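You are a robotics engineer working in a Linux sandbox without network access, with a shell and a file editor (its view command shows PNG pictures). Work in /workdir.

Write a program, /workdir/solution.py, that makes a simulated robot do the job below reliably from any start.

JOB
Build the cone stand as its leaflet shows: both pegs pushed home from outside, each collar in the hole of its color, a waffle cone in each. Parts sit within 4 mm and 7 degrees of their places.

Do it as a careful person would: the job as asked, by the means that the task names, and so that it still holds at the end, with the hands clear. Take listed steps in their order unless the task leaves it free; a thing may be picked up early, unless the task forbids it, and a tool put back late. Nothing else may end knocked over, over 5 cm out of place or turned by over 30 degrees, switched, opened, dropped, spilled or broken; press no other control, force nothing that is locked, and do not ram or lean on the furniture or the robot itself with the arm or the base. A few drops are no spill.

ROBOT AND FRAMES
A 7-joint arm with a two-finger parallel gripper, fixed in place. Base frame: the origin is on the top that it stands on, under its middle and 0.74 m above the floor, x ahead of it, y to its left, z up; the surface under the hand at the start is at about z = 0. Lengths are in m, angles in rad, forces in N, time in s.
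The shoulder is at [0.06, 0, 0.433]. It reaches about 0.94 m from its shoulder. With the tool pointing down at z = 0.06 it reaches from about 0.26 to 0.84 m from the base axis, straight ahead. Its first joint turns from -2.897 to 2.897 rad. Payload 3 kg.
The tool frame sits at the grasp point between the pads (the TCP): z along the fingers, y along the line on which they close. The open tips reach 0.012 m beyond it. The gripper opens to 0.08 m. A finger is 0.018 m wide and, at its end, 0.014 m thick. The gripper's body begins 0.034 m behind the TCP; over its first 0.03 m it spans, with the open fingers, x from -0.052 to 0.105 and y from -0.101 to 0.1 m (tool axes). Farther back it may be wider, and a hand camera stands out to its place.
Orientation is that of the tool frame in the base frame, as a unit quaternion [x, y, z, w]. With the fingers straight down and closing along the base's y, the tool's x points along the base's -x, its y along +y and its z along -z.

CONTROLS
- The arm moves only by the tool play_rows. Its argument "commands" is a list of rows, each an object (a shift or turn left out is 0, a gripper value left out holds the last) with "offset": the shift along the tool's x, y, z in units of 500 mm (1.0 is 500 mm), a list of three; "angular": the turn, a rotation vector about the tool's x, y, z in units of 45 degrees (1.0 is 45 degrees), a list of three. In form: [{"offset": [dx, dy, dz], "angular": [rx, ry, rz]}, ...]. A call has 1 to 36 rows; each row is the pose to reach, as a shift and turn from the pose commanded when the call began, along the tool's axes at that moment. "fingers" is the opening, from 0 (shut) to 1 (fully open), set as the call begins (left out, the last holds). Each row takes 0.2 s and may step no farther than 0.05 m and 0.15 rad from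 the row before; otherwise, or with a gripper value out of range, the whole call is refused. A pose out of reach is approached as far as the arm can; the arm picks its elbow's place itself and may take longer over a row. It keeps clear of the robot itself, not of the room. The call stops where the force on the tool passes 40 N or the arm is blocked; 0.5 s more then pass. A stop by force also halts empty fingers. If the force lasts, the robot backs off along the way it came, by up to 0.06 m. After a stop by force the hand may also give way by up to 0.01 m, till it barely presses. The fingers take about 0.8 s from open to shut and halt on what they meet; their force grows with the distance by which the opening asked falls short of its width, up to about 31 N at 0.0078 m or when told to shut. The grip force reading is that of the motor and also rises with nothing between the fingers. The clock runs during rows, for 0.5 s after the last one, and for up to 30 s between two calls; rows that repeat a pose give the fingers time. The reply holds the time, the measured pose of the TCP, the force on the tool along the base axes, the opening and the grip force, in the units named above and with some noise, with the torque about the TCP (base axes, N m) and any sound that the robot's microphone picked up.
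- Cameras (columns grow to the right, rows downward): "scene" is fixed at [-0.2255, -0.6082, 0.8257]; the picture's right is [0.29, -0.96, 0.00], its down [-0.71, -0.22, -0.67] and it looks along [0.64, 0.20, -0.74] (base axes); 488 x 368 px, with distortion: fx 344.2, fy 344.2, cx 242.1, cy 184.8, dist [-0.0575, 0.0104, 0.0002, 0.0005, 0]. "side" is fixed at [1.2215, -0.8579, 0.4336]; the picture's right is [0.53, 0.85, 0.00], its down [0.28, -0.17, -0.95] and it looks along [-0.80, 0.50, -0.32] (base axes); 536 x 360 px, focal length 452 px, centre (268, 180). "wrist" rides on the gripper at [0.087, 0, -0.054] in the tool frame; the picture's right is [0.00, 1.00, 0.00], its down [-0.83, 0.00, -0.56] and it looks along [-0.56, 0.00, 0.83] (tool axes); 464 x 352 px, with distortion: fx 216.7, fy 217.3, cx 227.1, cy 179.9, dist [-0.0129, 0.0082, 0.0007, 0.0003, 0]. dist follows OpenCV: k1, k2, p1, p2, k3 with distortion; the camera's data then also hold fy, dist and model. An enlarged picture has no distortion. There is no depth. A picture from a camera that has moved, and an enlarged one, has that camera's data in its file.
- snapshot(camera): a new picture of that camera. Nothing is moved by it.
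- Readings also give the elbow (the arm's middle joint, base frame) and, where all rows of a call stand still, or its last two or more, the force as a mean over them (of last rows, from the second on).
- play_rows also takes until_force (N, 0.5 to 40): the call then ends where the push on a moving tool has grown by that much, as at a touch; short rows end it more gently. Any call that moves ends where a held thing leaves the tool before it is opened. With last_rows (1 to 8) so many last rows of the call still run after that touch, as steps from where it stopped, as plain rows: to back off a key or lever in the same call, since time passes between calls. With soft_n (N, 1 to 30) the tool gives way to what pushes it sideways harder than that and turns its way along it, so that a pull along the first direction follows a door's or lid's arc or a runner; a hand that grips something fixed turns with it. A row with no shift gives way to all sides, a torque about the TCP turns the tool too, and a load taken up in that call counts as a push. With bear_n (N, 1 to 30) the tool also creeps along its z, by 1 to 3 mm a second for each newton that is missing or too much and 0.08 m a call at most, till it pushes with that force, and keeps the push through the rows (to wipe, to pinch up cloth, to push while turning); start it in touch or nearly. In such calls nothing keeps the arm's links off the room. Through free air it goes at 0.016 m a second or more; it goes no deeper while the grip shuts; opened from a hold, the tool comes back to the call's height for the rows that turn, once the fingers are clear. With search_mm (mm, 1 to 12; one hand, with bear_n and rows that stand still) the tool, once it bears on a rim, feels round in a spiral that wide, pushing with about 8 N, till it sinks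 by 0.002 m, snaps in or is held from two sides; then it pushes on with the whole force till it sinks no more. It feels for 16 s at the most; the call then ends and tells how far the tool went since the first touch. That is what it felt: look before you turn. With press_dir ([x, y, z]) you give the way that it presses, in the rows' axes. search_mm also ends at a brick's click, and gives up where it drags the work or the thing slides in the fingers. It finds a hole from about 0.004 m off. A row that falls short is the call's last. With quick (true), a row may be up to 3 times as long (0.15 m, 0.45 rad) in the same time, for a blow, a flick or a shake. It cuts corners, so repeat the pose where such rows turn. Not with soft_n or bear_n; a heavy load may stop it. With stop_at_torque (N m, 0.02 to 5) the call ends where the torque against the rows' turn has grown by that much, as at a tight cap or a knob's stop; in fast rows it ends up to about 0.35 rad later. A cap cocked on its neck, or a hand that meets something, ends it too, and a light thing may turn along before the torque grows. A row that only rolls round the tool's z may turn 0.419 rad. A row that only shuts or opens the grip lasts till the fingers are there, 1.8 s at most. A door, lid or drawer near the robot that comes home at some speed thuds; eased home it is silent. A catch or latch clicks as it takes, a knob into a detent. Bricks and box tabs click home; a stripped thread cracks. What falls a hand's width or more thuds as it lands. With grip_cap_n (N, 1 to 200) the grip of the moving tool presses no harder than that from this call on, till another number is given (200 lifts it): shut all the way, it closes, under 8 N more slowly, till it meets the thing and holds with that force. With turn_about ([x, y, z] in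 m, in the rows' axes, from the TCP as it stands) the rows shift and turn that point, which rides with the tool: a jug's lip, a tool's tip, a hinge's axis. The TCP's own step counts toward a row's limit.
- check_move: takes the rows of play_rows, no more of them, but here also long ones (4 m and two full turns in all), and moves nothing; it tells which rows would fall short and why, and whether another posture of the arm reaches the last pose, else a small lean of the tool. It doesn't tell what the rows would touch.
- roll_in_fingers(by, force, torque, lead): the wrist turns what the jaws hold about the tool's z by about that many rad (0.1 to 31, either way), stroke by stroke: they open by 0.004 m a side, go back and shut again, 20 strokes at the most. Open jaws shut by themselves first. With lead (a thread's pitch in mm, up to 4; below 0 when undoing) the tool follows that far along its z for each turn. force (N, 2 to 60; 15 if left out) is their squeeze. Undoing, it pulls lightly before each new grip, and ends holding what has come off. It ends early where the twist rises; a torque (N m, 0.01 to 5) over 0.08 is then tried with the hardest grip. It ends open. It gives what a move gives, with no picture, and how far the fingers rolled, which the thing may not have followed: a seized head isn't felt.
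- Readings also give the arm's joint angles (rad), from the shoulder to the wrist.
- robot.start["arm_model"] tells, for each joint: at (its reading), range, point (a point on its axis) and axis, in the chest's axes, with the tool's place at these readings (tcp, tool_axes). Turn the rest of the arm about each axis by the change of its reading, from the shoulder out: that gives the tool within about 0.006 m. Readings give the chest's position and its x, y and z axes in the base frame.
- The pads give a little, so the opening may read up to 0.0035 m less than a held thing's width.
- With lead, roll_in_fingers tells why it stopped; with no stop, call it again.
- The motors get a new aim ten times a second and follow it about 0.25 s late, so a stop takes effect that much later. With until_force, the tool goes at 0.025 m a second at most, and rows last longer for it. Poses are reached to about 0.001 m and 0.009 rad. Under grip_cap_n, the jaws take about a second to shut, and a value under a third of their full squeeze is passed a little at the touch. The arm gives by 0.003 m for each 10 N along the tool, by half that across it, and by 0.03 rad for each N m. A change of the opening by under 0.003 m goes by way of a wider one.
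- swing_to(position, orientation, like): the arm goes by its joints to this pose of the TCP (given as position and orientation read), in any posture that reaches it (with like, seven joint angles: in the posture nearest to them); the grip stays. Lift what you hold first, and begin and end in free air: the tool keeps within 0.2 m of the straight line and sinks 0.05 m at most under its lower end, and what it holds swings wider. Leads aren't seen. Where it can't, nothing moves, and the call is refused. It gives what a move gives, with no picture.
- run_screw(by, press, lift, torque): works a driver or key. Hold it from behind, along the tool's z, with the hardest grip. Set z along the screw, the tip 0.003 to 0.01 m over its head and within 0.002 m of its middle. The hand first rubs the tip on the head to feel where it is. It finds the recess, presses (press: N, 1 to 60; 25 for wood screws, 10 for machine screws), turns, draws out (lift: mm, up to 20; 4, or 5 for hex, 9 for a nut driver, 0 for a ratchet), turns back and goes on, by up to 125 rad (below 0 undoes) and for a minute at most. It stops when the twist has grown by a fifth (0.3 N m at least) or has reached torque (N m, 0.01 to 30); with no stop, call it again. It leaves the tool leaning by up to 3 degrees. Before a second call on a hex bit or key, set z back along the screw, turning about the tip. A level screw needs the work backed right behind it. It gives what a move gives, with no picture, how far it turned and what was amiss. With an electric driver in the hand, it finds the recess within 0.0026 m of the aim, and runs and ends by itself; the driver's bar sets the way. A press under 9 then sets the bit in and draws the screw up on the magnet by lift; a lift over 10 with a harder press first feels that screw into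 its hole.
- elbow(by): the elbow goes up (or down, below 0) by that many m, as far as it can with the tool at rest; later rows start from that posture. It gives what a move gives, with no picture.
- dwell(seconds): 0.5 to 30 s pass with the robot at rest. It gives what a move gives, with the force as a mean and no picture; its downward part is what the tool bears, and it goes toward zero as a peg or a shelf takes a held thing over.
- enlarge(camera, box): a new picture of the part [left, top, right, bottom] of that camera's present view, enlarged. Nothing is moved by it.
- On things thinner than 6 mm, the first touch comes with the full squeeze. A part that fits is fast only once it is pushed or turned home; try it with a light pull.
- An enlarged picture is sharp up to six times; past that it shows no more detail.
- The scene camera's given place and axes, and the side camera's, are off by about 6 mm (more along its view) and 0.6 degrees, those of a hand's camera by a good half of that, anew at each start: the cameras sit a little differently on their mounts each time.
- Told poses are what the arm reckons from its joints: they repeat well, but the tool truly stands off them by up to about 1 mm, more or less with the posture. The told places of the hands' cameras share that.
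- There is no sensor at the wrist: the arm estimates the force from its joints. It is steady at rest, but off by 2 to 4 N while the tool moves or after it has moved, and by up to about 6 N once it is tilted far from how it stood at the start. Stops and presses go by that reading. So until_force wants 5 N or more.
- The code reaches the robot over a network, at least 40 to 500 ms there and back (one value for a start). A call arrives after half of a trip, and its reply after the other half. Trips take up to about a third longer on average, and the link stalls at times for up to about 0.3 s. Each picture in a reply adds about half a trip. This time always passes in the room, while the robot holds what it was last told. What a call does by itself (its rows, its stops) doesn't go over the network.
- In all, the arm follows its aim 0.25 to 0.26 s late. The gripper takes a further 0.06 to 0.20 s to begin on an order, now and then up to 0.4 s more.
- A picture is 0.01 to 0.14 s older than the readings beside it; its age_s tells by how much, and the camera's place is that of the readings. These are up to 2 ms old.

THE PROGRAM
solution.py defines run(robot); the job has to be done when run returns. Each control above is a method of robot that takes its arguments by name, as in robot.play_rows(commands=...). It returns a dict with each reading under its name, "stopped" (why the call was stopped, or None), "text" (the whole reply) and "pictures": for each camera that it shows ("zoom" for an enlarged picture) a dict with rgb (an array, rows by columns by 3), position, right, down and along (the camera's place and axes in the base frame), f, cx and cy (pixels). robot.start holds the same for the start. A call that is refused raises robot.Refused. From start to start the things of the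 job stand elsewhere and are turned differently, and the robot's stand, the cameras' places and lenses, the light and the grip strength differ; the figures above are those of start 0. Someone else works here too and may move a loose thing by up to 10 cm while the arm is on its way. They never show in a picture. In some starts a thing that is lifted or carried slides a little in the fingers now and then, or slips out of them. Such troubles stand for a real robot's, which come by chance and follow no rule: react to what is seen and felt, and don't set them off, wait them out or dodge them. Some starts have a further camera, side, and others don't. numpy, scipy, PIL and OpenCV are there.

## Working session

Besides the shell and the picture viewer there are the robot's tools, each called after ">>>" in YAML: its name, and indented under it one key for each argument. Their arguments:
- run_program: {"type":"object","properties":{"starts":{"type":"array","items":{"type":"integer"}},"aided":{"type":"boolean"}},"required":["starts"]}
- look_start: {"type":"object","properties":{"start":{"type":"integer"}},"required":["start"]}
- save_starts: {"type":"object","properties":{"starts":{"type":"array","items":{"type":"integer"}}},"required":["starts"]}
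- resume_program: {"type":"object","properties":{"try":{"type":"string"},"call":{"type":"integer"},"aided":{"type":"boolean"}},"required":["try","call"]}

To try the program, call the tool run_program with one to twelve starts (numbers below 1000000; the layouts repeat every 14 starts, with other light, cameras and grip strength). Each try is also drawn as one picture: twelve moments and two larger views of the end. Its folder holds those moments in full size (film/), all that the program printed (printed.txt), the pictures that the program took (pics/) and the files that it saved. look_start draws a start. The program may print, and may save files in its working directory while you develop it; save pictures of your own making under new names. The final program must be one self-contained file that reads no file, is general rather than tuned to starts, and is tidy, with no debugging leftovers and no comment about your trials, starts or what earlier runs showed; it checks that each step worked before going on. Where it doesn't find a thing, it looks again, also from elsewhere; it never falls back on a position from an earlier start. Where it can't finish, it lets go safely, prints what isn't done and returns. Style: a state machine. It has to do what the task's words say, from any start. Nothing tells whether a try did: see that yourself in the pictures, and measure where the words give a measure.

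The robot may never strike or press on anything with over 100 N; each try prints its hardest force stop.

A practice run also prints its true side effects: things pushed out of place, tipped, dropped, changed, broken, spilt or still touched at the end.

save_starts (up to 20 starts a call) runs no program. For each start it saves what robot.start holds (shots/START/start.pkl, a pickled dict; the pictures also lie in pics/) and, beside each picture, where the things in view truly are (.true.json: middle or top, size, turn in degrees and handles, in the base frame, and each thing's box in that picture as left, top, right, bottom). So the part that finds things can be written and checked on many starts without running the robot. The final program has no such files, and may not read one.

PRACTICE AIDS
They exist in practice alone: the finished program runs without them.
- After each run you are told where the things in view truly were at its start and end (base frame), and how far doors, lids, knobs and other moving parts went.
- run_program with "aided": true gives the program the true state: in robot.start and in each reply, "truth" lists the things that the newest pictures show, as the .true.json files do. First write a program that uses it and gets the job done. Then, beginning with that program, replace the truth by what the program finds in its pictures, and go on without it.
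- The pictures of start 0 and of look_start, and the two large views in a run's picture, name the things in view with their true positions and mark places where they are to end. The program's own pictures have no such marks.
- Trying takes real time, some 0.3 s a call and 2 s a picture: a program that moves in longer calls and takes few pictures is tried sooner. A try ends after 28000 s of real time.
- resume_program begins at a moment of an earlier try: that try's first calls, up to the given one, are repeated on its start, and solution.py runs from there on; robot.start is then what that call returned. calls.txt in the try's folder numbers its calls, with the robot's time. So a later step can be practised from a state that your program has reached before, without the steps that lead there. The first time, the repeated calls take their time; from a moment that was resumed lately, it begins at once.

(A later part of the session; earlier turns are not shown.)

```bash
cd /workdir; cat src/c_vision.py
```

```text
# ---------------------------------------------------------------- seeing

# Hue of each tint against the white of the table: log(red / green), log(blue / green) and log(brightness),
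# and how far each of these may stray.
PALETTE = {
    SLATE: ((-0.02, 0.04, -1.1), (0.12, 0.14, 0.75)),
    STEEL: ((0.02, -0.03, -0.75), (0.16, 0.2, 0.65)),
    GREEN: ((-0.28, -0.12, -0.6), (0.2, 0.2, 1.0)),
    WOOD: ((0.24, -0.5, -0.4), (0.16, 0.28, 0.7)),
    BROWN: ((0.29, -0.38, -1.3), (0.2, 0.34, 0.8)),
    WAFFLE: ((0.36, -0.66, -0.4), (0.17, 0.28, 0.8)),
    PURPLE: ((0.28, 0.47, -0.7), (0.2, 0.24, 1.0)),
    PINK: ((0.62, 0.2, -0.4), (0.3, 0.17, 0.9)),
    BLACK: ((0.0, -0.12, -1.6), (0.3, 0.26, 0.85)),
    BLUE: ((-0.2, 0.48, -0.6), (0.3, 0.26, 1.0)),
    TABLE: ((0, 0, 0), (0.1, 0.15, 0.55)),
}

LYING = np.array([30 * MM, 30 * MM, 0.3 * MM, 0.002, 0.002, 0.5])
FREE = np.array([10 * MM, 10 * MM, 10 * MM, 0.2, 0.2, 0.2])
WIDE = (6, 4, 2.5, 1.5, 1, 1)

Match = namedtuple('Match', 'pose support colour seen evidence')


def told_pose(picture):
    return from_axes(picture['position'], picture['right'], picture['down'], picture['along'])


def table_white(rgb):
    """The colour of the table, from a picture that shows much of it."""
    pixels = rgb.reshape(-1, 3)[::7]
    low, high = np.percentile(pixels.min(1), (60, 90))
    return np.median(pixels[(pixels.min(1) >= low) & (pixels.min(1) <= high)], 0)


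class View:
    """An undistorted picture.  The camera truly stands at told @ mount."""

    def __init__(self, picture, mount, white, hand):
        self.told = told_pose(picture)
        self.camera = self.told @ mount
        self.f, self.centre = picture['f'], np.array([picture['cx'], picture['cy']])
        self.rgb = np.asarray(picture['rgb'], np.float32) / 255
        self.size = np.array(self.rgb.shape[1::-1])
        self.white = table_white(self.rgb) if white is None else white
        self.fingers, self.blockers = [hand], []
        self.spreads = {}
        lab = cv2.GaussianBlur(cv2.cvtColor(self.rgb, cv2.COLOR_RGB2Lab), (0, 0), 1.0)
        self.slopes = [cv2.Sobel(lab, -1, 1 - k, k, scale=1 / 8) for k in (0, 1)]
        self.grain = float(np.percentile(norm(self.slopes[0]), 35))

    @property
    def eye(self):
        return self.camera[:3, 3]

    def project(self, points):
        """Pixels of points in the room, and their distances along the camera's axis."""
        local = (points - self.eye) @ self.camera[:3, :3]
        depth = np.maximum(local[..., 2], 1e-3)
        return self.centre + self.f * local[..., :2] / depth[..., None], depth

    def covers(self, pixels):
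        return ((pixels > 2) & (pixels < self.size - 3)).all(-1)

    def normals(self, points, directions):
        """Directions in the picture across edges in the room."""
        along = self.project(points + 1e-4 * directions)[0] - self.project(points)[0]
        return unit(along[..., ::-1] * (-1, 1))

    def eye_in(self, frame):
        return carry(inverse(frame), self.eye[None])[0]

    def in_sight(self, points):
        """Which points in the room are in the picture and not behind a blocker."""
        free = self.covers(self.project(points)[0])
        for blocker in self.fingers + self.blockers:
            free[free] = ~blocker.shape.hides(carry(inverse(blocker.pose), points[free]), self.eye_in(blocker.pose))
        return free

    def edges(self, thing):
        edges = thing.shape.edges(self.eye_in(thing.pose))
        return edges[self.in_sight(carry(thing.pose, edges[:, :3]))]

    def skin(self, thing, count):
        skin = some(thing.shape.skin, 3 * count)
        skin = skin[~thing.shape.hides(skin[:, :3], self.eye_in(thing.pose))]
        return skin[self.in_sight(carry(thing.pose, skin[:, :3]))]

    @cached_property
    def hues(self):
        red, green, blue = np.moveaxis(np.log((cv2.GaussianBlur(self.rgb, (0, 0), 1.2) + 0.03) / (self.white + 0.03)), -1, 0)
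        return np.dstack([red - green, blue - green, np.maximum(np.maximum(red, green), blue)])

    @cached_property
    def tints(self):
        """For each tint, how well each pixel goes with it."""
        maps = np.zeros((TABLE + 1,) + self.rgb.shape[:2], np.float32)
        for tint, (usual, leeway) in PALETTE.items():
            maps[tint] = 1 / (1 + (((self.hues - usual) / leeway) ** 2).sum(-1) ** 3)
        return maps

    @cached_property
    def ridges(self):
        """For each of 8 directions, how clearly an edge runs across it at each pixel."""
        across, down = self.slopes
        whole = (across ** 2 + down ** 2).sum(-1) + 1e-9
        maps = []
        for angle in np.arange(8) * np.pi / 8:
            part = ((across * np.float32(np.cos(angle)) + down * np.float32(np.sin(angle))) ** 2).sum(-1)
            maps.append(part / (part + (4 * self.grain + 0.4) ** 2) * (part / whole) ** 3)
        return maps

    def spread(self, pixels):
        """The ridges, widened by so many pixels."""
        if pixels not in self.spreads:
            widen = np.ones((2 * pixels + 1,) * 2, np.uint8)
            self.spreads[pixels] = np.array([cv2.GaussianBlur(cv2.dilate(m, widen), (0, 0), 0.6 * pixels + 0.5)
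                                             for m in self.ridges])
        return self.spreads[pixels]

    def average(self, maps, layers, pixels):
        """The mean of the maps over rows of pixels; what is out of the picture counts little."""
        column, row = np.moveaxis(np.clip(pixels + 0.5, 0, self.size - 1).astype(int), -1, 0)
        return np.where(self.covers(pixels), maps[layers, row, column], 0.25).mean(-1)

    def colour_score(self, poses, skin):
        return self.average(self.tints, skin[:, 3].astype(int), self.project(carry(poses, skin[:, :3]))[0])

    def edge_score(self, poses, edges, slack):
        points = carry(poses, edges[:, :3])
        pixels, depth = self.project(points)
        normals = self.normals(points, edges[:, 3:] @ poses[..., :3, :3].swapaxes(-1, -2))
        layers = np.round(np.arctan2(normals[..., 1], normals[..., 0]) * 8 / np.pi).astype(int) % 8
        return self.average(self.spread(int(slack * self.f / depth.mean() + 0.5)), layers, pixels)

    def trace(self, thing, reach):
        """Seeks the picture's edges across those of the thing, within reach.

        Gives the thing's edge points in sight, the pixels found for them, the directions sought in and
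        whether anything was found.
        """
        edges = self.edges(thing)
        points = carry(thing.pose, edges[:, :3])
        pixels, depth = self.project(points)
        normals = self.normals(points, edges[:, 3:] @ thing.pose[:3, :3].T)
        if not len(points):
            return edges[:, :3], pixels, normals, np.zeros(0, bool)
        reach = np.clip(reach * self.f / depth, 2.0, 40)[:, None]
        steps = np.arange(-int(reach.max()) - 2, int(reach.max()) + 3)
        along = normals[:, ::-1] * (-1, 1)
        lines = (pixels + np.array([-2, 0, 2])[:, None, None] * along)[:, :, None] + normals[:, None] * steps[:, None]
        slopes = np.stack([np.mean([cv2.remap(slope, line, None, cv2.INTER_LINEAR) for line in lines.astype(np.float32)], 0)
                           for slope in self.slopes], -1)
        size, askew = (norm((slopes * way[:, None, None]).sum(-1)) for way in (normals, along))
        before, here, after, steps = size[:, :-2], size[:, 1:-1], size[:, 2:], steps[1:-1]
        peaks = (here >= before) & (here > after) & (np.abs(steps) <= reach)
        peaks &= (here > 2 * self.grain + 0.15) & (here > 2.2 * askew[:, 1:-1])
        merit = peaks * here / (here + 4 * self.grain + 1) * np.exp(-1.4 * (steps / reach) ** 2)
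        best = np.arange(len(merit)), merit.argmax(1)
        between = 0.5 * (before - after)[best] / np.minimum((before - 2 * here + after)[best], -1e-9)
        found = pixels + normals * (steps[best[1]] + np.clip(between, -0.5, 0.5))[:, None]
        return edges[:, :3], found, normals, peaks[best]

    def misfit(self, frame, traced):
        """How far traced points lie off their edges (in m, at the thing), with their places and the way off."""
        points, found, normals, _ = traced
        world = carry(frame, points)
        pixels, depth = self.project(world)
        outward = np.c_[normals, -((pixels - self.centre) * normals).sum(1) / self.f] @ self.camera[:3, :3].T
        return ((pixels - found) * normals).sum(1) * depth / self.f, world, outward, depth / self.f

    def bears_out(self, thing):
        """For the thing's edge points in sight: whether the picture has an edge there, the way across, and the trace."""
        traced = self.trace(thing, 1.0 * MM)
        off, _, outward, pixel = self.misfit(thing.pose, traced)
        return traced[3] & (np.abs(off) < np.maximum(0.6 * MM, 1.2 * pixel)), outward, traced

    def borrowed(self, thing):
        """The share of the edges found for the thing that a blocker accounts for just as well."""
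        hits, _, (_, pixels, normals, _) = self.bears_out(thing)
        taken = np.zeros(len(hits), bool)
        for blocker in self.blockers:
            edges = blocker.shape.edges(self.eye_in(blocker.pose))
            points = carry(blocker.pose, edges[:, :3])
            theirs, depth = self.project(points)
            across = self.normals(points, edges[:, 3:] @ blocker.pose[:3, :3].T)
            off, scale = pixels[:, None] - theirs, self.f / depth
            taken |= ((norm(off) < 1 + 0.6 * blocker.shape.step * scale) & (np.abs(normals @ across.T) > 0.9)
                      & (np.abs((off * across).sum(-1)) < 1 + 1 * MM * scale)).any(1)
        return (taken & hits).sum() / (hits.sum() + 1)


def fit(views, thing, leeway, basis=None, reaches=(2.5, 1.5, 1.0, 1.0), mount=False):
    """Moves the thing's model onto the edges in the views, within a leeway along and about the axes of a basis.

    With mount, the camera's seat on the hand is corrected too.
    """
    shape, start = thing.shape, thing.pose
    basis = pose(middle(thing)) if basis is None else basis
    weights = np.r_[1 / leeway, np.repeat([1 / (4 * MM), 1 / 0.01], 3) if mount else []] ** 2
    change, cameras = np.zeros(len(weights)), [view.camera for view in views]
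    frame = start
    for reach in reaches:
        traces = [view.trace(Thing(shape, frame), reach * MM) for view in views]
        for _ in range(3):
            stiffness, pull = np.diag(weights), -weights * change
            for view, traced in zip(views, traces):
                off, world, outward, pixel = view.misfit(frame, traced)
                slopes = [motion_slopes(basis, world, outward)]
                slopes = np.hstack(slopes + [-motion_slopes(view.camera, world, outward)] * mount)
                scale = np.maximum(0.2 * reach * MM, 0.5 * pixel)
                trust = traced[3] / (1 + (off / scale) ** 2) / np.maximum(0.6 * MM, 1.5 * pixel) ** 2
                stiffness += slopes.T @ (slopes * trust[:, None])
                pull -= slopes.T @ (off * trust)
            change += np.linalg.solve(stiffness, pull)
            frame = basis @ pose(change[:3], change[3:6]) @ inverse(basis) @ start
            for view, camera in zip(views, cameras) if mount else ():
                view.camera = camera @ pose(change[6:9], change[9:])
    return judge(views, Thing(shape, frame))


def motion_slopes(basis, points, directions):
    """How far points go along their directions for a shift along, or a turn about, each axis of a basis."""
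    return np.c_[directions @ basis[:3, :3], np.cross(points - basis[:3, 3], directions) @ basis[:3, :3]]


def judge(views, thing):
    """How well the views bear the thing out.

    support is the share of its edges in sight that are found, and is held down where those that run one way
    are missing.  colour is the share of its surface that has the right hue, seen the share of its edges that
    is in sight, and evidence the length of the edges found, less half of those missed.
    """
    hits, outward = (np.concatenate(rows) for rows in zip(*[view.bears_out(thing)[:2] for view in views]))
    weights = (unit(outward[:, :2]) @ spin(2, np.arange(6) * np.pi / 6)[:, :2, 0].T) ** 4
    weakest = ((hits @ weights + 2) / (weights.sum(0) + 4)).min()
    colours = [view.colour_score(thing.pose, skin) for view in views if len(skin := view.skin(thing, 100))]
    return Match(thing.pose, min(hits.sum() / (len(hits) + 5), weakest + 0.25), np.mean(colours or [0]),
                 len(hits) / len(views) / len(thing.shape.creases), (1.5 * hits - 0.5).sum() * thing.shape.step)


def slide(view, thing, reach, step, basis):
    """The pose that suits the view best among those within reach along and about the axes of a basis."""
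    steps = step / np.repeat([1, thing.shape.radius], 3)
    offsets = grid(*map(span, reach, steps))
    poses = basis @ pose(offsets[:, :3], offsets[:, 3:]) @ inverse(basis) @ thing.pose
    edges, skin = some(view.edges(thing), 110), view.skin(thing, 30)
    if len(edges) < 8 or len(skin) < 2:
        return thing
    scores = np.concatenate([view.edge_score(part, edges, step / 2) + 0.3 * view.colour_score(part, skin)
                             for part in np.array_split(poses, 1 + len(poses) // 3000)])
    return Thing(thing.shape, poses[np.argmax(scores - 0.02 * norm(offsets / (np.array(reach) + 1e-9)))])


def narrow_down(view, thing, reach, basis):
    """Seeks the thing coarsely, then finely, within reach along and about the axes of a basis."""
    reach = np.array(reach, float)
    for step in (max(3 * MM, reach[:3].max() / 7), 1.5 * MM):
        thing = slide(view, thing, reach, step, basis)
        reach = np.minimum(reach, step * np.repeat([1, 1.5 / thing.shape.radius], 3))
    return thing


def locate(view, thing, reach, turn):
    """Fits a thing that lies within reach and turn of where it is thought to lie."""
    turn *= thing.shape.headings(thing.pose) > 1
    return fit([view], narrow_down(view, thing, (reach, reach, 0, 0, 0, turn), pose(middle(thing))), LYING)


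def guesses(view, shape, rest, places, step, count):
    """The poses, lying in this rest at one of the places, whose colours and edges suit the view best."""
    above = carry(inverse(rest), 2 * UP[None])[0]
    skin = some(shape.skin, 600)
    if len(np.unique(skin[:, 3])) > 1:
        skin = skin[~shape.hides(skin[:, :3], above)]
    tints, counts = np.unique(skin[:, 3], return_counts=True)
    skin = np.vstack([some(skin[skin[:, 3] == tint], int(np.ceil(30 * number / len(skin))))
                      for tint, number in zip(tints, counts)])
    hull = cv2.convexHull(carry(rest, shape.points)[:, :2].astype(np.float32))[:, 0]
    border = some(np.concatenate(np.linspace(hull, np.roll(hull, 1, 0), 6)), 24)
    border = np.c_[border * (1 + 2 * step / np.abs(hull).max(0)), np.zeros(len(border))]
    border = np.c_[carry(inverse(rest), border), np.full(len(border), tints[counts.argmax()])]

    period = shape.headings(rest)
    turns = spin(2, np.arange(0, period, min(0.3, 1.5 * step / shape.radius)) if period > 1 else [0.0]) @ rest
    places = pose(places)
    scores = np.concatenate([view.colour_score(places @ turn, skin) - 0.5 * view.colour_score(places @ turn, border)
                             for turn in turns])
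    best = np.argsort(-scores)[:8000]
    poses = places[best % len(places)] @ turns[best // len(places)]
    scores = scores[best] + 2 * view.edge_score(poses, some(shape.edges(above), 80), 0.6 * step)
    middles, found = middle(Thing(shape, poses)), []
    while len(found) < count and scores.max() > 0:
        found.append(poses[scores.argmax()])
        alike = (poses[:, :3, :3] * found[-1][:3, :3]).sum((1, 2)) > 0
        scores[(norm(middles - middles[scores.argmax()]) < 20 * MM) & (alike | (len(shape.twins) > 1))] = 0
    return found


def discover(view, shape, rest, floor, count):
    """Fits the shape, lying in this rest, at its likeliest places in the view; floor gives the heights of places."""
    step = np.clip(shape.radius / 10, 4 * MM, 12 * MM)
    places = floor(view.eye[:2] + grid(span(0.7, step), span(0.7, step)))
    places = places[view.covers(view.project(places)[0])]
    return [locate(view, Thing(shape, guess), 1.5 * step, min(0.3, 1.5 * step / shape.radius))
            for guess in (guesses(view, shape, rest, places, step, count) if len(places) else ())]


def merit(match):
    return match.support * np.sqrt(match.colour) * min(1, 0.3 + 3 * match.seen)


def outdoes(shape, rival, match, margin=0.07):
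    """Whether the rival is clearly another pose than the match, and clearly a better one."""
    differs = np.greater(deviation(Thing(shape, rival.pose), match.pose), (2 * MM, 3 * DEG)).any()
    return differs and merit(rival) > merit(match) + margin and rival.evidence > match.evidence
```

```bash
cd /workdir; cat src/d_arm.py src/e_plan.py
```

```text
# ---------------------------------------------------------------- the arm

DOWN = spin(1, np.pi)
FULL_OPENING = 80 * MM


class Chain:
    """The arm's kinematics, for stacks of postures."""

    USUAL = np.array([0, 0.2, 0, 2.2, 0, 0.8, -0.8])
    READINESS = np.array([1, 1, 0.5, 1, 1, 1, 1])
    BALL = 60 * MM * unit(grid((-1, 0, 1), (-1, 0, 1), (-1, -0.4, 0)))

    def __init__(self, start):
        model = start['arm_model']
        axes = unit(np.array(model['axis']))
        across = unit(np.cross(axes, (0.3, 0.5, 0.8)))
        frames = [from_axes(at, x, np.cross(z, x), z) for at, x, z in zip(model['point'], across, axes)]
        frames.append(from_axes(model['tcp'], *model['tool_axes']))
        self.links = inverse(np.array([np.eye(4)] + frames[:-1])) @ frames
        self.links[0] = from_axes(start['chest position'], *start['chest axes']) @ self.links[0]
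        self.at = np.array(model['at'])
        self.low, self.high = np.array(model['range']).T
        self.low[3] = max(self.low[3], 0.5)  # the elbow is never stretched

    def frames(self, joints):
        """The frames of the seven joints (their z is the axis) and of the tool."""
        frames = np.empty((8, len(joints), 4, 4))
        frames[0] = self.links[0]
        for k, angle in enumerate((joints - self.at).T[..., None]):
            x, y, cosine, sine = frames[k, ..., 0].copy(), frames[k, ..., 1].copy(), np.cos(angle), np.sin(angle)
            frames[k, ..., 0], frames[k, ..., 1] = cosine * x + sine * y, cosine * y - sine * x
            frames[k + 1] = (frames[k].reshape(-1, 4) @ self.links[k + 1]).reshape(-1, 4, 4)
        return frames

    def bulk(self, frames):
        """Points on the underside of the wrist and the forearm."""
        wrist, flange = frames[4, :, :3, 3], frames[6, :, :3, 3]
        forearm, bracket, ahead = frames[4:7, :, :3, 2]
        centres = [wrist + out * bracket - back * forearm
                   for out, back in ((0, 0), (0.075, 0), (0.075, 0.09), (0.05, 0.18), (0, 0.27))]
        centres += [flange - back * ahead for back in (0.03, 0.11)]
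        return (np.stack(centres, 1)[:, :, None] + self.BALL).reshape(len(wrist), -1, 3)

    def solve(self, tools):
        """Elbow-up postures for tool poses, and how awkward each is (infinite where there is none)."""
        joints = np.tile(self.USUAL, (len(tools), 1))
        joints[:, 0] = np.arctan2(*(tools - self.links[0])[:, 1::-1, 3].T)
        joints[:, 6] += heading(inverse(self.frames(joints)[7]) @ tools)
        unsolved = np.arange(len(tools))
        for _ in range(25):
            frames, goals = self.frames(joints[unsolved]), tools[unsolved]
            turn = np.cross(frames[7, :, :3, :3], goals[:, :3, :3], axis=1).sum(2) / 2
            error = np.c_[(goals - frames[7])[:, :3, 3], 0.3 * turn]
            axes = frames[:7, :, :3, 2] * self.READINESS[:, None, None]
            slopes = np.dstack([np.cross(axes, (frames[7] - frames[:7])[..., :3, 3]), 0.3 * axes]).swapaxes(0, 1)
            pull = np.linalg.solve(slopes.swapaxes(1, 2) @ slopes + 1e-4 * np.eye(6), error[..., None])
            change = (slopes @ pull)[..., 0] * self.READINESS
            joints[unsolved] += change / np.maximum(1, np.abs(change).max(1, keepdims=True) / 0.35)
            unsolved = unsolved[norm(error) > 1 * MM]
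            if not len(unsolved):
                break
        centre = (self.low[6] + self.high[6]) / 2
        joints[:, 6] = (joints[:, 6] - centre + np.pi) % (2 * np.pi) + centre - np.pi
        room = np.minimum(joints - self.low, self.high - joints)
        awkward = (np.maximum(0.4 - room, 0) ** 2).sum(1) * 25 + 0.3 * joints[:, 4] ** 2 + 0.03 * (joints[:, 6] - centre) ** 2
        awkward[room.min(1) < 0.1] = awkward[unsolved] = np.inf
        return joints, awkward


class Arm:
    """Moves the tool and takes pictures.  Poses are kept in the frame in which the camera's place is told."""

    def __init__(self, robot):
        self.robot, self.chain = robot, Chain(robot.start)
        self.drift = np.zeros(3)
        self.note(robot.start)
        self.lens = robot.start['pictures']['wrist']
        self.seat = inverse(self.tool) @ told_pose(self.lens)
        self.pairs = []

    def note(self, reply):
        self.reading = pose(reply['position'], Rotation.from_quat(reply['orientation']).as_rotvec())
        self.tool = pose(self.drift) @ self.reading
        self.joints, self.width = np.array(reply['joint angles']), reply['gripper_width']
        self.stopped = reply['stopped']

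    def reconcile(self):
        """Parts the camera's seat on the hand from the small offset between readings and pictures."""
        readings, cameras = np.array(self.pairs).swapaxes(0, 1)
        rows = [np.c_[reading[:3, :3], np.eye(3)] for reading in readings] + [np.eye(6)[3:] * 0.2]
        found = np.linalg.lstsq(np.vstack(rows), np.r_[(cameras - readings)[:, :3, 3].ravel(), 0, 0, 0], rcond=None)[0]
        turn = Rotation.from_matrix((inverse(readings) @ cameras)[:, :3, :3]).mean().as_rotvec()
        self.seat, self.drift = pose(found[:3], turn), found[3:]

    def photograph(self, points):
        """An enlarged picture of the wrist camera that takes in the points."""
        local = carry(inverse(self.tool @ self.seat), points)
        size = np.array(np.shape(self.lens['rgb'])[1::-1])
        pixels = (self.lens['cx'], self.lens['cy']) + self.lens['f'] * local[:, :2] / np.maximum(local[:, 2:], 0.01)
        low, high = np.clip([pixels.min(0), pixels.max(0)], 0, size)
        half = size * max(((high - low) / size).max(), 1 / 6) / 2
        centre = np.clip((low + high) / 2, half, size - half)
        box = np.round(np.r_[centre - half, centre + half]).astype(int).tolist()
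        picture = self.robot.enlarge(camera='wrist', box=box)['pictures']['zoom']
        self.pairs.append((self.reading, told_pose(picture)))
        self.tool = told_pose(picture) @ inverse(self.seat)
        return picture

    def follow(self, tools, **options):
        """Runs through the poses; False if it is stopped or falls short."""
        for part in np.array_split(tools, np.ceil(len(tools) / 35)):
            rows = [{'offset': (step[:3, 3] / 0.5).tolist(), 'angular': (rotvec(step) / (45 * DEG)).tolist()}
                    for step in inverse(self.tool) @ part]
            self.note(self.robot.play_rows(commands=rows + rows[-1:], **options))
            if self.stopped or np.greater(apart(self.tool, part[-1]), (10 * MM, 4 * DEG)).any():
                return False
        return True

    def sweep(self, chains, step=40 * MM, **options):
        """Runs along chains of poses in free air; False if it falls short."""
        arrived = self.follow(np.concatenate([paced(chain, step) for chain in chains]), **options)
        if self.stopped:
            raise Trouble(f'the arm was stopped ({self.stopped})')
        return arrived

    def glide(self, tool, step=25 * MM):
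        self.sweep([(self.tool, tool)], step)

    def rise_to(self, height):
        if height > self.tool[2, 3]:
            self.glide(raised(self.tool, height - self.tool[2, 3]))

    def feel(self, tool, force):
        """Goes slowly and straight toward a pose, till it meets this force; tells how far it stayed from it."""
        distance, angle = apart(self.tool, tool)
        count = int(max(distance / (4.8 * MM), angle / 0.04)) + 1
        self.follow(between(self.tool, tool, (np.arange(count) + 1) / count), until_force=force)
        return apart(self.tool, tool)[0]

    def open(self, width):
        self.stay(4, fingers=min(float(width) / FULL_OPENING, 1.0))

    def stay(self, rows, **options):
        self.note(self.robot.play_rows(commands=[{'offset': [0, 0, 0]}] * rows, **options))

    def swing(self, tool, joints):
        try:
            self.note(self.robot.swing_to(position=(tool[:3, 3] - self.drift).tolist(), like=joints.tolist(),
                                          orientation=Rotation.from_matrix(tool[:3, :3]).as_quat().tolist()))
        except self.robot.Refused as refusal:
            raise Trouble(f'the arm cannot get there ({refusal})') from None


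# ---------------------------------------------------------------- planning

SPARE = 14 * MM       # how much wider than a pinch the fingers open
TALLEST = 0.29        # of anything on the table, the leaflet included
LOOSE_TALLEST = 0.145
LEAFLET_LEAN = 20 * DEG
PALM_POINTS = cloud(palm(), 12 * MM)
PALM_POINTS = PALM_POINTS[(PALM_POINTS[:, 2] > -0.09) | (np.abs(PALM_POINTS[:, 1]) > 0.1)]

Grasps = namedtuple('Grasps', 'poses widths costs')
Move = namedtuple('Move', 'grasp width goal rest')  # the part is let go at the goal and comes to lie at rest


@lru_cache(None)
def grasps_of(shape):
    """Tool poses in the shape's frame at which both pads meet it and the rest of the hand clears it."""
    found = []
    for at, axis, width, cost in shape.pinches:
        at, width = np.array(at) * MM, width * MM
        angle, flip, depth = grid(np.arange(72) * 5 * DEG, (0, np.pi), np.array([0, 2, 4, 6, 8.5, 12, 17]) * MM).T
        tools = pose(at, np.array([(0, 0, 90), (0, 0, 0), (90, 0, 0)])[axis] * DEG) @ spin(1, angle) @ spin(2, flip)
        tools = tools @ pose(np.outer(-depth, UP))
        near = shape.skin[norm(shape.skin[:, :3] - at) < width / 2 + 18 * MM, :3]
        near = near[np.abs(np.abs((near - at)[:, axis]) - width / 2) < 1.5 * MM]
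        x, y, z = np.moveaxis(carry(inverse(tools), near), -1, 0)
        touched = (np.abs(x) < 9 * MM) & (z > -8 * MM) & (z < 12 * MM)
        contact = np.minimum((touched & (y > 0)).sum(1), (touched & (y < 0)).sum(1))
        tools, contact = tools[contact > 0.15 * contact.max()], contact[contact > 0.15 * contact.max()]
        hand = Shape(fingers(width + 8 * MM, width + SPARE, 1) + palm(4))
        free = ~hand.tint_at(carry(inverse(tools), shape.points)).any(1)
        found.append((tools[free], np.full(free.sum(), width), cost + 2 * (1 - contact[free] / contact.max())))
    return Grasps(*map(np.concatenate, zip(*found)))


class Relief:
    """A height map of the things on the table, with a sloping wall for the leaflet behind the trays."""

    CELL = 2 * MM

    def __init__(self, things, back):
        self.maps = {}
        if back is None:
            self.corner, self.heights = np.zeros(2), np.full((1, 1), TALLEST, np.float32)
            return
        self.corner = back[:2, 3] - 0.7
        self.heights = np.zeros((700, 700), np.float32)
        x, y = np.meshgrid(*[np.arange(700) * self.CELL - 0.7] * 2, indexing='ij')
        along, behind = (x * back[0, k] + y * back[1, k] for k in (0, 1))
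        self.heights[:] = np.clip((behind - 15 * MM) / np.tan(LEAFLET_LEAN), 0, TALLEST) * (np.abs(along) < 0.295)
        for thing in things:
            points = carry(thing.pose, thing.shape.skin[:, :3])
            np.maximum.at(self.heights, self.cells(points), points[:, 2].astype(np.float32))

    def cells(self, points):
        return tuple(np.clip(((points[..., k] - self.corner[k]) / self.CELL).astype(int), 0, len(self.heights) - 1)
                     for k in (0, 1))

    def under(self, points, margin=0):
        """The greatest height within a margin round each point."""
        if margin not in self.maps:
            cells = round(margin / self.CELL)
            square = cv2.dilate(self.heights, np.ones((3, 3), np.uint8), iterations=(cells + 1) // 2)
            self.maps[margin] = cv2.dilate(square, cv2.getStructuringElement(cv2.MORPH_CROSS, (3, 3)), iterations=cells // 2)
        return self.maps[margin][self.cells(points)]

    def gap(self, points, margin=0):
        """How high each set of points stands over what is within a margin round it."""
        return (points[..., 2] - self.under(points, margin)).min(-1)

    def gaps(self, frames, points, margin=0):
        return np.concatenate([self.gap(carry(part, points), margin)
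                               for part in np.array_split(frames, 1 + len(frames) // 200)])


class Planner:
    """Chooses grasps, paths and places to look from.

    load is what the hand holds (posed in the tool frame) or None, and paths keep above the ceiling.
    """

    def __init__(self, chain, relief, load, ceiling):
        self.chain, self.relief, self.load, self.ceiling = chain, relief, load, ceiling

    def postures(self, tools):
        joints, costs = self.chain.solve(tools)
        room = self.relief.gap(self.chain.bulk(self.chain.frames(joints)), 14 * MM)
        return joints, np.where(room > 10 * MM, costs, np.inf)

    def hand_costs(self, grasps, frames, slack):
        """For each grasp and each pose of the thing, how ill the hand stands; slack (0 to 1) gives up margins."""
        upward = frames[:, 2, :3] @ grasps.poses[:, :3, :3]
        tilt = np.arccos(np.clip(-upward[..., 2], -1, 1))
        costs = (tilt / (35 * DEG)) ** 2 + tilt / (25 * DEG) + 30 * upward[..., 1] ** 2
        costs[(tilt > (58 + 10 * slack) * DEG) | (np.abs(upward[..., 1]) > 0.14 + 0.1 * slack)] = np.inf
        for width in np.unique(grasps.widths):
            tests = ((cloud(fingers(width, width + SPARE, -1.5 * slack), 5 * MM), 0, (1.5 - 2 * slack) * MM, np.inf),
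                     (PALM_POINTS[::9], 6 * MM, (5 - 3 * slack) * MM, np.inf),
                     (PALM_POINTS, 6 * MM, (5 - 3 * slack) * MM, np.inf),
                     (PALM_POINTS[::3], 14 * MM, 12 * MM, 0.7))
            for points, margin, least, penalty in tests:
                grasp, frame = np.nonzero(np.isfinite(costs) & (grasps.widths == width)[:, None])
                tight = self.relief.gaps(frames[frame] @ grasps.poses[grasp], points, margin) < least
                costs[grasp[tight], frame[tight]] += penalty
        return costs

    def add_postures(self, costs, grasps, frames):
        grasp, frame = np.nonzero(np.isfinite(costs))
        if len(grasp):
            costs[grasp, frame] += self.postures(frames[frame] @ grasps.poses[grasp])[1]
        return costs

    def transfers(self, shape, sources, goals):
        """For each grasp the best source to take the thing from, and the whole cost of bringing it to each goal."""
        grasps = grasps_of(shape)
        picks = self.hand_costs(grasps, sources, 0) + grasps.costs[:, None]
        drops = np.full((len(picks), len(goals)), np.inf)
        usable = np.isfinite(picks.min(1))
        drops[usable] = self.hand_costs(Grasps(*(field[usable] for field in grasps)), goals, 0)
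        picks[np.isinf(drops.min(1))] = np.inf
        picks = self.add_postures(picks, grasps, sources)
        return picks.argmin(1), self.add_postures(drops + picks.min(1)[:, None], grasps, goals)

    def best_move(self, thing, goals, rests, onward):
        """The cheapest move to one of the goals, counting onward costs; its poses suit the thing's frame as it lies."""
        shape, grasps, usable = thing.shape, grasps_of(thing.shape), np.isfinite(onward)
        goals, rests = goals[usable], rests[usable]
        if not usable.any():
            return None
        twins, costs = self.transfers(shape, thing.pose @ shape.twins, goals)
        costs += onward[usable]
        if not np.isfinite(costs).any():
            return None
        grasp, goal = np.unravel_index(costs.argmin(), costs.shape)
        twin = shape.twins[twins[grasp]]
        return Move(twin @ grasps.poses[grasp], grasps.widths[grasp], goals[goal] @ twin.T, rests[goal] @ twin.T)

    def direct(self, thing, goal):
        goals = goal @ thing.shape.twins
        return self.best_move(thing, goals, goals, np.zeros(len(goals)))

    def detour(self, thing, goal, releases, rests):
        """A move to one of the rests from which a new grasp can take the thing on to the goal.

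        Failing that, a move that turns it onto another side at a rest where it is easy to grip.
        """
        shape, count = thing.shape, len(thing.shape.twins)
        if not len(rests):
            return None
        onward = self.transfers(shape, goal @ shape.twins, rests)[1].min(0).reshape(-1, count).min(1)
        move = self.best_move(thing, releases, rests, np.repeat(onward, count))
        if move is None:
            grasps = grasps_of(shape)
            onward = (self.hand_costs(grasps, rests, 0) + grasps.costs[:, None]).min(0).reshape(-1, count).min(1)
            onward[np.abs(rests[::count, 2, 2] - thing.pose[2, 2]) < 0.5] = np.inf
            move = self.best_move(thing, releases, rests, np.repeat(onward, count))
        return move

    def put(self, move, goals, rests):
        """The move with the best of the goals for a thing that is already held, if any will do."""
        if not len(goals):
            return None
        grasps = Grasps(move.grasp[None], np.array([move.width]), np.zeros(1))
        costs = self.add_postures(self.hand_costs(grasps, goals, 1), grasps, goals)[0]
        return move._replace(goal=goals[costs.argmin()], rest=rests[costs.argmin()]) if np.isfinite(costs).any() else None

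    def spots(self, shape, places, near):
        """Poses to let the shape go in and to have it lie in at some of the places: on level ground, in the open, near a point."""
        places = np.c_[places, self.relief.under(places)]
        merits = norm(places - near) + 3 * self.relief.under(places, 0.11)
        places = pose(places[np.argsort(merits)])
        points, spots = some(shape.points, 200), [np.empty((2, 0, 4, 4))]
        for release, rest in zip(shape.releases, shape.rests):
            for turn in spin(2, np.arange(0, shape.headings(rest) - 1e-6, 20 * DEG)):
                ground = carry(places @ turn @ rest, points)
                level = self.relief.under(ground, 14 * MM).max(1) - self.relief.under(ground).min(1) < 2 * MM
                while level.any():
                    spots.append(places[level.argmax()] @ turn @ np.array([[release], [rest]]) @ shape.twins)
                    level &= norm((places - places[level.argmax()])[:, :2, 3]) > 0.07
        return np.concatenate(spots, 1)

    def outlook(self, target, distance, seat, joints, yaw, slant):
        """A tool pose from which the camera sees the target, clear of the fingers, from about this far, way and slant."""
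        sight = seat @ spin(0, 11 * DEG)
        veer, lean, extra = grid(span(0.9, 0.3), slant + span(0.6, 0.15), np.arange(5) * 0.05).T
        cameras = pose(target) @ spin(2, yaw + veer) @ spin(1, -lean) @ DOWN @ spin(2, np.pi / 2)
        tools = cameras @ pose(np.outer(-distance - extra, UP)) @ inverse(sight)
        postures, costs = self.postures(tools)
        costs += 2 * veer ** 2 + 8 * (lean - slant) ** 2 + 20 * extra + 0.03 * norm(postures - joints) ** 2
        costs[self.headroom(tools, self.chain.frames(postures)) < 0] = np.inf
        if np.isinf(costs.min()):
            raise Trouble('there is no place to look from')
        return tools[costs.argmin()]

    def headroom(self, tools, frames):
        """How much lower the arm, with its load, could safely pass through each pose."""
        held = carry(self.load.pose, self.load.shape.points) if self.load else np.empty((0, 3))
        hand = carry(tools, np.vstack([PALM_POINTS[::2], cloud(fingers(0, FULL_OPENING), 12 * MM), held]))
        links = self.chain.bulk(frames) + (tools - frames[7])[:, None, :3, 3]
        gaps = [self.relief.gap(points, 20 * MM) for points in (hand, links)] + [hand[..., 2].min(1) - self.ceiling]
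        return np.min(gaps, 0) - 20 * MM

    def route(self, tool, joints, goal, posture):
        """A straight way over everything to above the goal, turning as the joints allow, and the lowest clear pose there."""
        count = int(max(apart(tool, goal)[0] / (20 * MM), np.abs(posture - joints).sum() / 0.1)) + 2
        shares = np.linspace(0, 1, count)[:, None]
        frames = self.chain.frames(joints + shares * (posture - joints))
        fixes = (rotvec(inverse(frames[7, 0]) @ tool), rotvec(inverse(frames[7, -1]) @ goal))
        tools = frames[7] @ pose(turn=fixes[0] + shares * (fixes[1] - fixes[0]))
        tools[:, :3, 3] = tool[:3, 3] + shares * (goal - tool)[:3, 3]
        lowest = tools[:, 2, 3] - self.headroom(tools, frames)
        tools[:, 2, 3] = np.maximum(tools[:, 2, 3], lowest.max())
        return tools, raised(goal, max(lowest[-1] - goal[2, 3], 0))
```

```bash
cd /workdir; cat src/f_world.py
```

```text
# ---------------------------------------------------------------- the stand, and what is known of the table

class Slot:
    """A part's place in the stand.

    at and entry (the way from there to where it starts to go in) are in mm in the foot's frame.  The part
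    rests on its supports and locks further parts in.  It is pressed so far past its place, and may be let
    go so far short of it.
    """

    def __init__(self, name, shape, at, entry, supports=(), locks=(), turn=0, press=1.5, short=2.5):
        self.name, self.shape, self.supports, self.locks = name, shape, supports, (*supports, *locks)
        self.place, self.entry = pose(np.array(at) * MM, (0, 0, turn)), np.array(entry) * MM
        self.press, self.short = press * MM, short * MM


def leaflet():
    """The slots in the order of the leaflet."""
    ends = {-1: 'left', 1: 'right'}
    dishes = [Slot(f'{end} dish', DISH, (s * RECESS_X, 0, 16), (0, 0, 15)) for s, end in ends.items()]
    uprights = {s: Slot(f'{end} upright', UPRIGHT, (s * SLOT_X, 0, 6), (0, 0, 25)) for s, end in ends.items()}
    rack = Slot('rack', RACK, (0, 0, 106), (0, 0, 37), list(uprights.values()), dishes)
    pegs = [Slot(f'{end} peg', PEG, (s * (SLOT_X + 2), 0, 114.2), (s * 26, 0, 0), [uprights[s]], [rack],
                 turn=np.pi * (s > 0), press=0.5) for s, end in ends.items()]
    collars = [Slot(f'{COLOUR_NAMES[tint]} collar', COLLARS[tint], (x, 0, 106.5), (0, 0, 15), [rack], press=1)
               for tint, x in RINGS.items()]
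    cones = [Slot(f'cone in the {collar.name}', CONE, (x, 0, 43), (0, 0, 90), [collar], press=-3, short=14)
             for collar, x in zip(collars, RINGS.values())]
    return dishes + list(uprights.values()) + [rack] + pegs + collars + cones


SLOTS = leaflet()
STEADY = np.array([1.5 * MM, 1.5 * MM, 0.3 * MM, 0.002, 0.002, 0.01])
SEATED = np.array([3 * MM, 3 * MM, 0.4 * MM, 0.02, 0.02, 0.05])
MOVED = (5 * MM, 6 * DEG)


class Item:
    """A thing on the table: its pose (None while unknown), where it last was, and poses that proved wrong."""

    def __init__(self, shape):
        self.shape, self.pose, self.last, self.refuted = shape, None, None, []

    def lose(self):
        self.pose, self.last = None, self.pose
        self.refuted.append(self.last)


class World:
    """The poses of the trays, the foot and the parts, kept up to date from views."""

    def __init__(self):
        self.trays, self.foot = [Item(PART_TRAY), Item(CONE_TRAY)], Item(FOOT)
        self.parts = [Item(slot.shape) for slot in SLOTS]
        self.items = self.trays + [self.foot] + self.parts
        self.back = None  # on the line behind the trays, with y toward the leaflet

    def known(self, *left_out):
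        return [item for item in self.items if item.pose is not None and item not in left_out]

    def missing(self):
        return [item for item in self.items if item.pose is None]

    def base(self):
        """The foot's frame, with its y toward the leaflet."""
        return aligned(Thing(FOOT, self.foot.last if self.foot.pose is None else self.foot.pose), self.back)

    def occupant(self, slot):
        """The part that is at, or on its way into, the slot."""
        for part in self.known():
            if part.shape is slot.shape:
                shift, turn = deviation(part, self.base() @ slot.place)
                if shift < 28 * MM and turn < 30 * DEG:
                    return part
        return None

    def goal(self, slot):
        """The slot's place, shifted along with its supports."""
        place, shifts = self.base() @ slot.place, []
        for support in slot.supports:
            part, frame = self.occupant(support), self.base() @ support.place
            if part:
                joint = np.clip(carry(inverse(frame), place[None, :3, 3]), part.shape.low, part.shape.high)
                shifts.append(carry(aligned(part, frame), joint)[0] - carry(frame, joint)[0])
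        return pose(np.mean(shifts, 0) * (1, 1, 0)) @ place if shifts else place

    def filled(self, slot):
        part = self.occupant(slot)
        return part is not None and np.less(deviation(part, self.goal(slot)), (3.2 * MM, 5.5 * DEG)).all()

    def built_on(self, slot):
        return any(slot in later.locks and self.occupant(later) for later in SLOTS)

    def built_in(self):
        return [part for part in map(self.occupant, SLOTS) if part]

    def settle(self, item, frame):
        """Takes down a new pose; what is built on the foot goes along with it."""
        old = item.last if item.pose is None else item.pose
        if old is not None and len(item.shape.twins) > 1 and not item.shape.round:
            frame = aligned(Thing(item.shape, frame), old)
        if item is self.foot and self.back is not None:
            for part in self.built_in():
                part.pose = frame @ inverse(old) @ part.pose
        item.pose = frame

    def chart(self):
        """Draws the line behind the trays; the lips of both are on that side."""
        first, second = self.trays
        if first.pose[:3, 1] @ second.pose[:3, 1] < 0:
            second.pose = second.pose @ spin(2, np.pi)
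        ends = [carry(tray.pose, tray.shape.high[None] * (0, 1, 0))[0] for tray in self.trays]
        along = unit((ends[1] - ends[0]) * (1, 1, 0))
        along *= np.sign(along @ first.pose[:3, 0])
        self.back = from_axes(np.mean(ends, 0), along, np.cross(UP, along), UP) @ pose((0, 5 * MM, 0))

    def places(self):
        """Points over the table, on and between the trays, well away from its front edge."""
        return carry(self.back, grid(span(0.38, 0.02), span(0.1, 0.02) - 0.185, [0]))[:, :2]

    def floor(self, item, anywhere):
        """A function that gives places the heights at which the item is laid out, or else may lie anywhere."""
        table = self.foot.pose[2, 3] if self.foot.pose is not None else 0.0
        relief = Relief(self.known(item), self.back) if item in self.parts else None

        def heights(places):
            places = np.c_[places, np.full(len(places), table)]
            if relief is None:
                return places
            for tray in self.trays:
                if tray.pose is not None:
                    inside = (np.abs(carry(inverse(tray.pose), places)[:, :2]) < tray.shape.high[:2]).all(1)
                    places[inside, 2] = table + TRAY_TOP + item.shape.lift
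            tops = np.c_[places[:, :2], relief.under(places)]
            ahead = carry(inverse(self.back), places)[:, 1] < 0
            return np.vstack([places, tops[anywhere & ahead & (np.abs(tops - places)[:, 2] > 3 * MM)]])

        return heights

    def single_out(self, views, item):
        """Has the views reckon with everything else being in the item's way."""
        for view in views:
            view.blockers = self.known(item)

    def confirm(self, views, item, leeway, least=0.3):
        """Fits the item again near its pose.  True if it is there, False if not, None if it is out of sight."""
        self.single_out(views, item)
        match = fit(views, item, leeway)
        if match.seen < 0.12:
            return None
        if match.support < 0.8:
            start = Thing(item.shape, locate(views[0], item, 12 * MM, 12 * DEG).pose)
            rivals = [fit(views, start, leeway)]
            if leeway is SEATED:
                rivals += [fit(views, thing, FREE, reaches=WIDE) for thing in (item, start)]
            for rival in rivals:
                match = rival if outdoes(item.shape, rival, match) else match
        if merit(match) < least:
            return False
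        self.settle(item, match.pose)
        return True

    def displaced(self, view, item):
        """Whether the view shows the item better at another place nearby."""
        self.single_out([view], item)
        match, centre = judge([view], item), middle(item) * (1, 1, 0)

        def floor(places):
            return np.pad(places[norm(places - centre[:2]) < 0.115], ((0, 0), (0, 1)))

        rivals = discover(view, item.shape, pose(-centre) @ item.pose, floor, 4) if match.support < 0.85 else ()
        return any(outdoes(item.shape, rival, match) and view.borrowed(Thing(item.shape, rival.pose)) < 0.5
                   for rival in rivals)

    def find(self, views, items, thorough):
        """Seeks missing items in views of one patch.  If thorough, they may lie in any way, and in refuted poses."""
        found = []
        for shape, count in Counter(item.shape for item in items).items():
            item = next(item for item in items if item.shape is shape)
            self.single_out(views, item)
            anywhere = item.last is not None or thorough
            floor = self.floor(item, anywhere)
            starts = [(match.pose, 0.75 if k else 1)
                      for k, rest in enumerate(shape.rests if anywhere else shape.rests[:1])
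                      for view in views for match in discover(view, shape, rest, floor, count + 2) if merit(match) > 0.2]
            if item.last is not None:
                starts += [(self.goal(slot), 1) for slot in SLOTS if slot.shape is shape and not self.occupant(slot)]
            for frame, likely in starts:
                match = fit(views, Thing(shape, frame), LYING)
                if anywhere and item in self.parts and match.support < 0.8:
                    leaning = fit(views, Thing(shape, frame), FREE, reaches=WIDE)
                    match, likely = (leaning, 0.75) if outdoes(shape, leaning, match) else (match, likely)
                found.append((likely * match.evidence * np.sqrt(match.colour), shape, match.pose))
        for _, shape, frame in sorted(found, key=lambda entry: -entry[0]):
            item = next((item for item in items if item.shape is shape and item.pose is None), None)
            if item and self.credible(views, item, frame, thorough):
                self.settle(item, frame)

    def credible(self, views, item, frame, thorough):
        """Whether each view bears out the item in this pose, by edges that belong to nothing else."""
        thing = Thing(item.shape, frame)
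        if not thorough and any(np.less(deviation(thing, wrong), MOVED).all() for wrong in item.refuted[:-1]):
            return False
        self.single_out(views, item)
        merits = [merit(judge([view], thing)) for view in views]
        return (min(merits) > 0.26 and np.mean(merits) > (0.3 if item in self.trays else 0.36)
                and np.mean([view.borrowed(thing) for view in views]) < 0.5)
```

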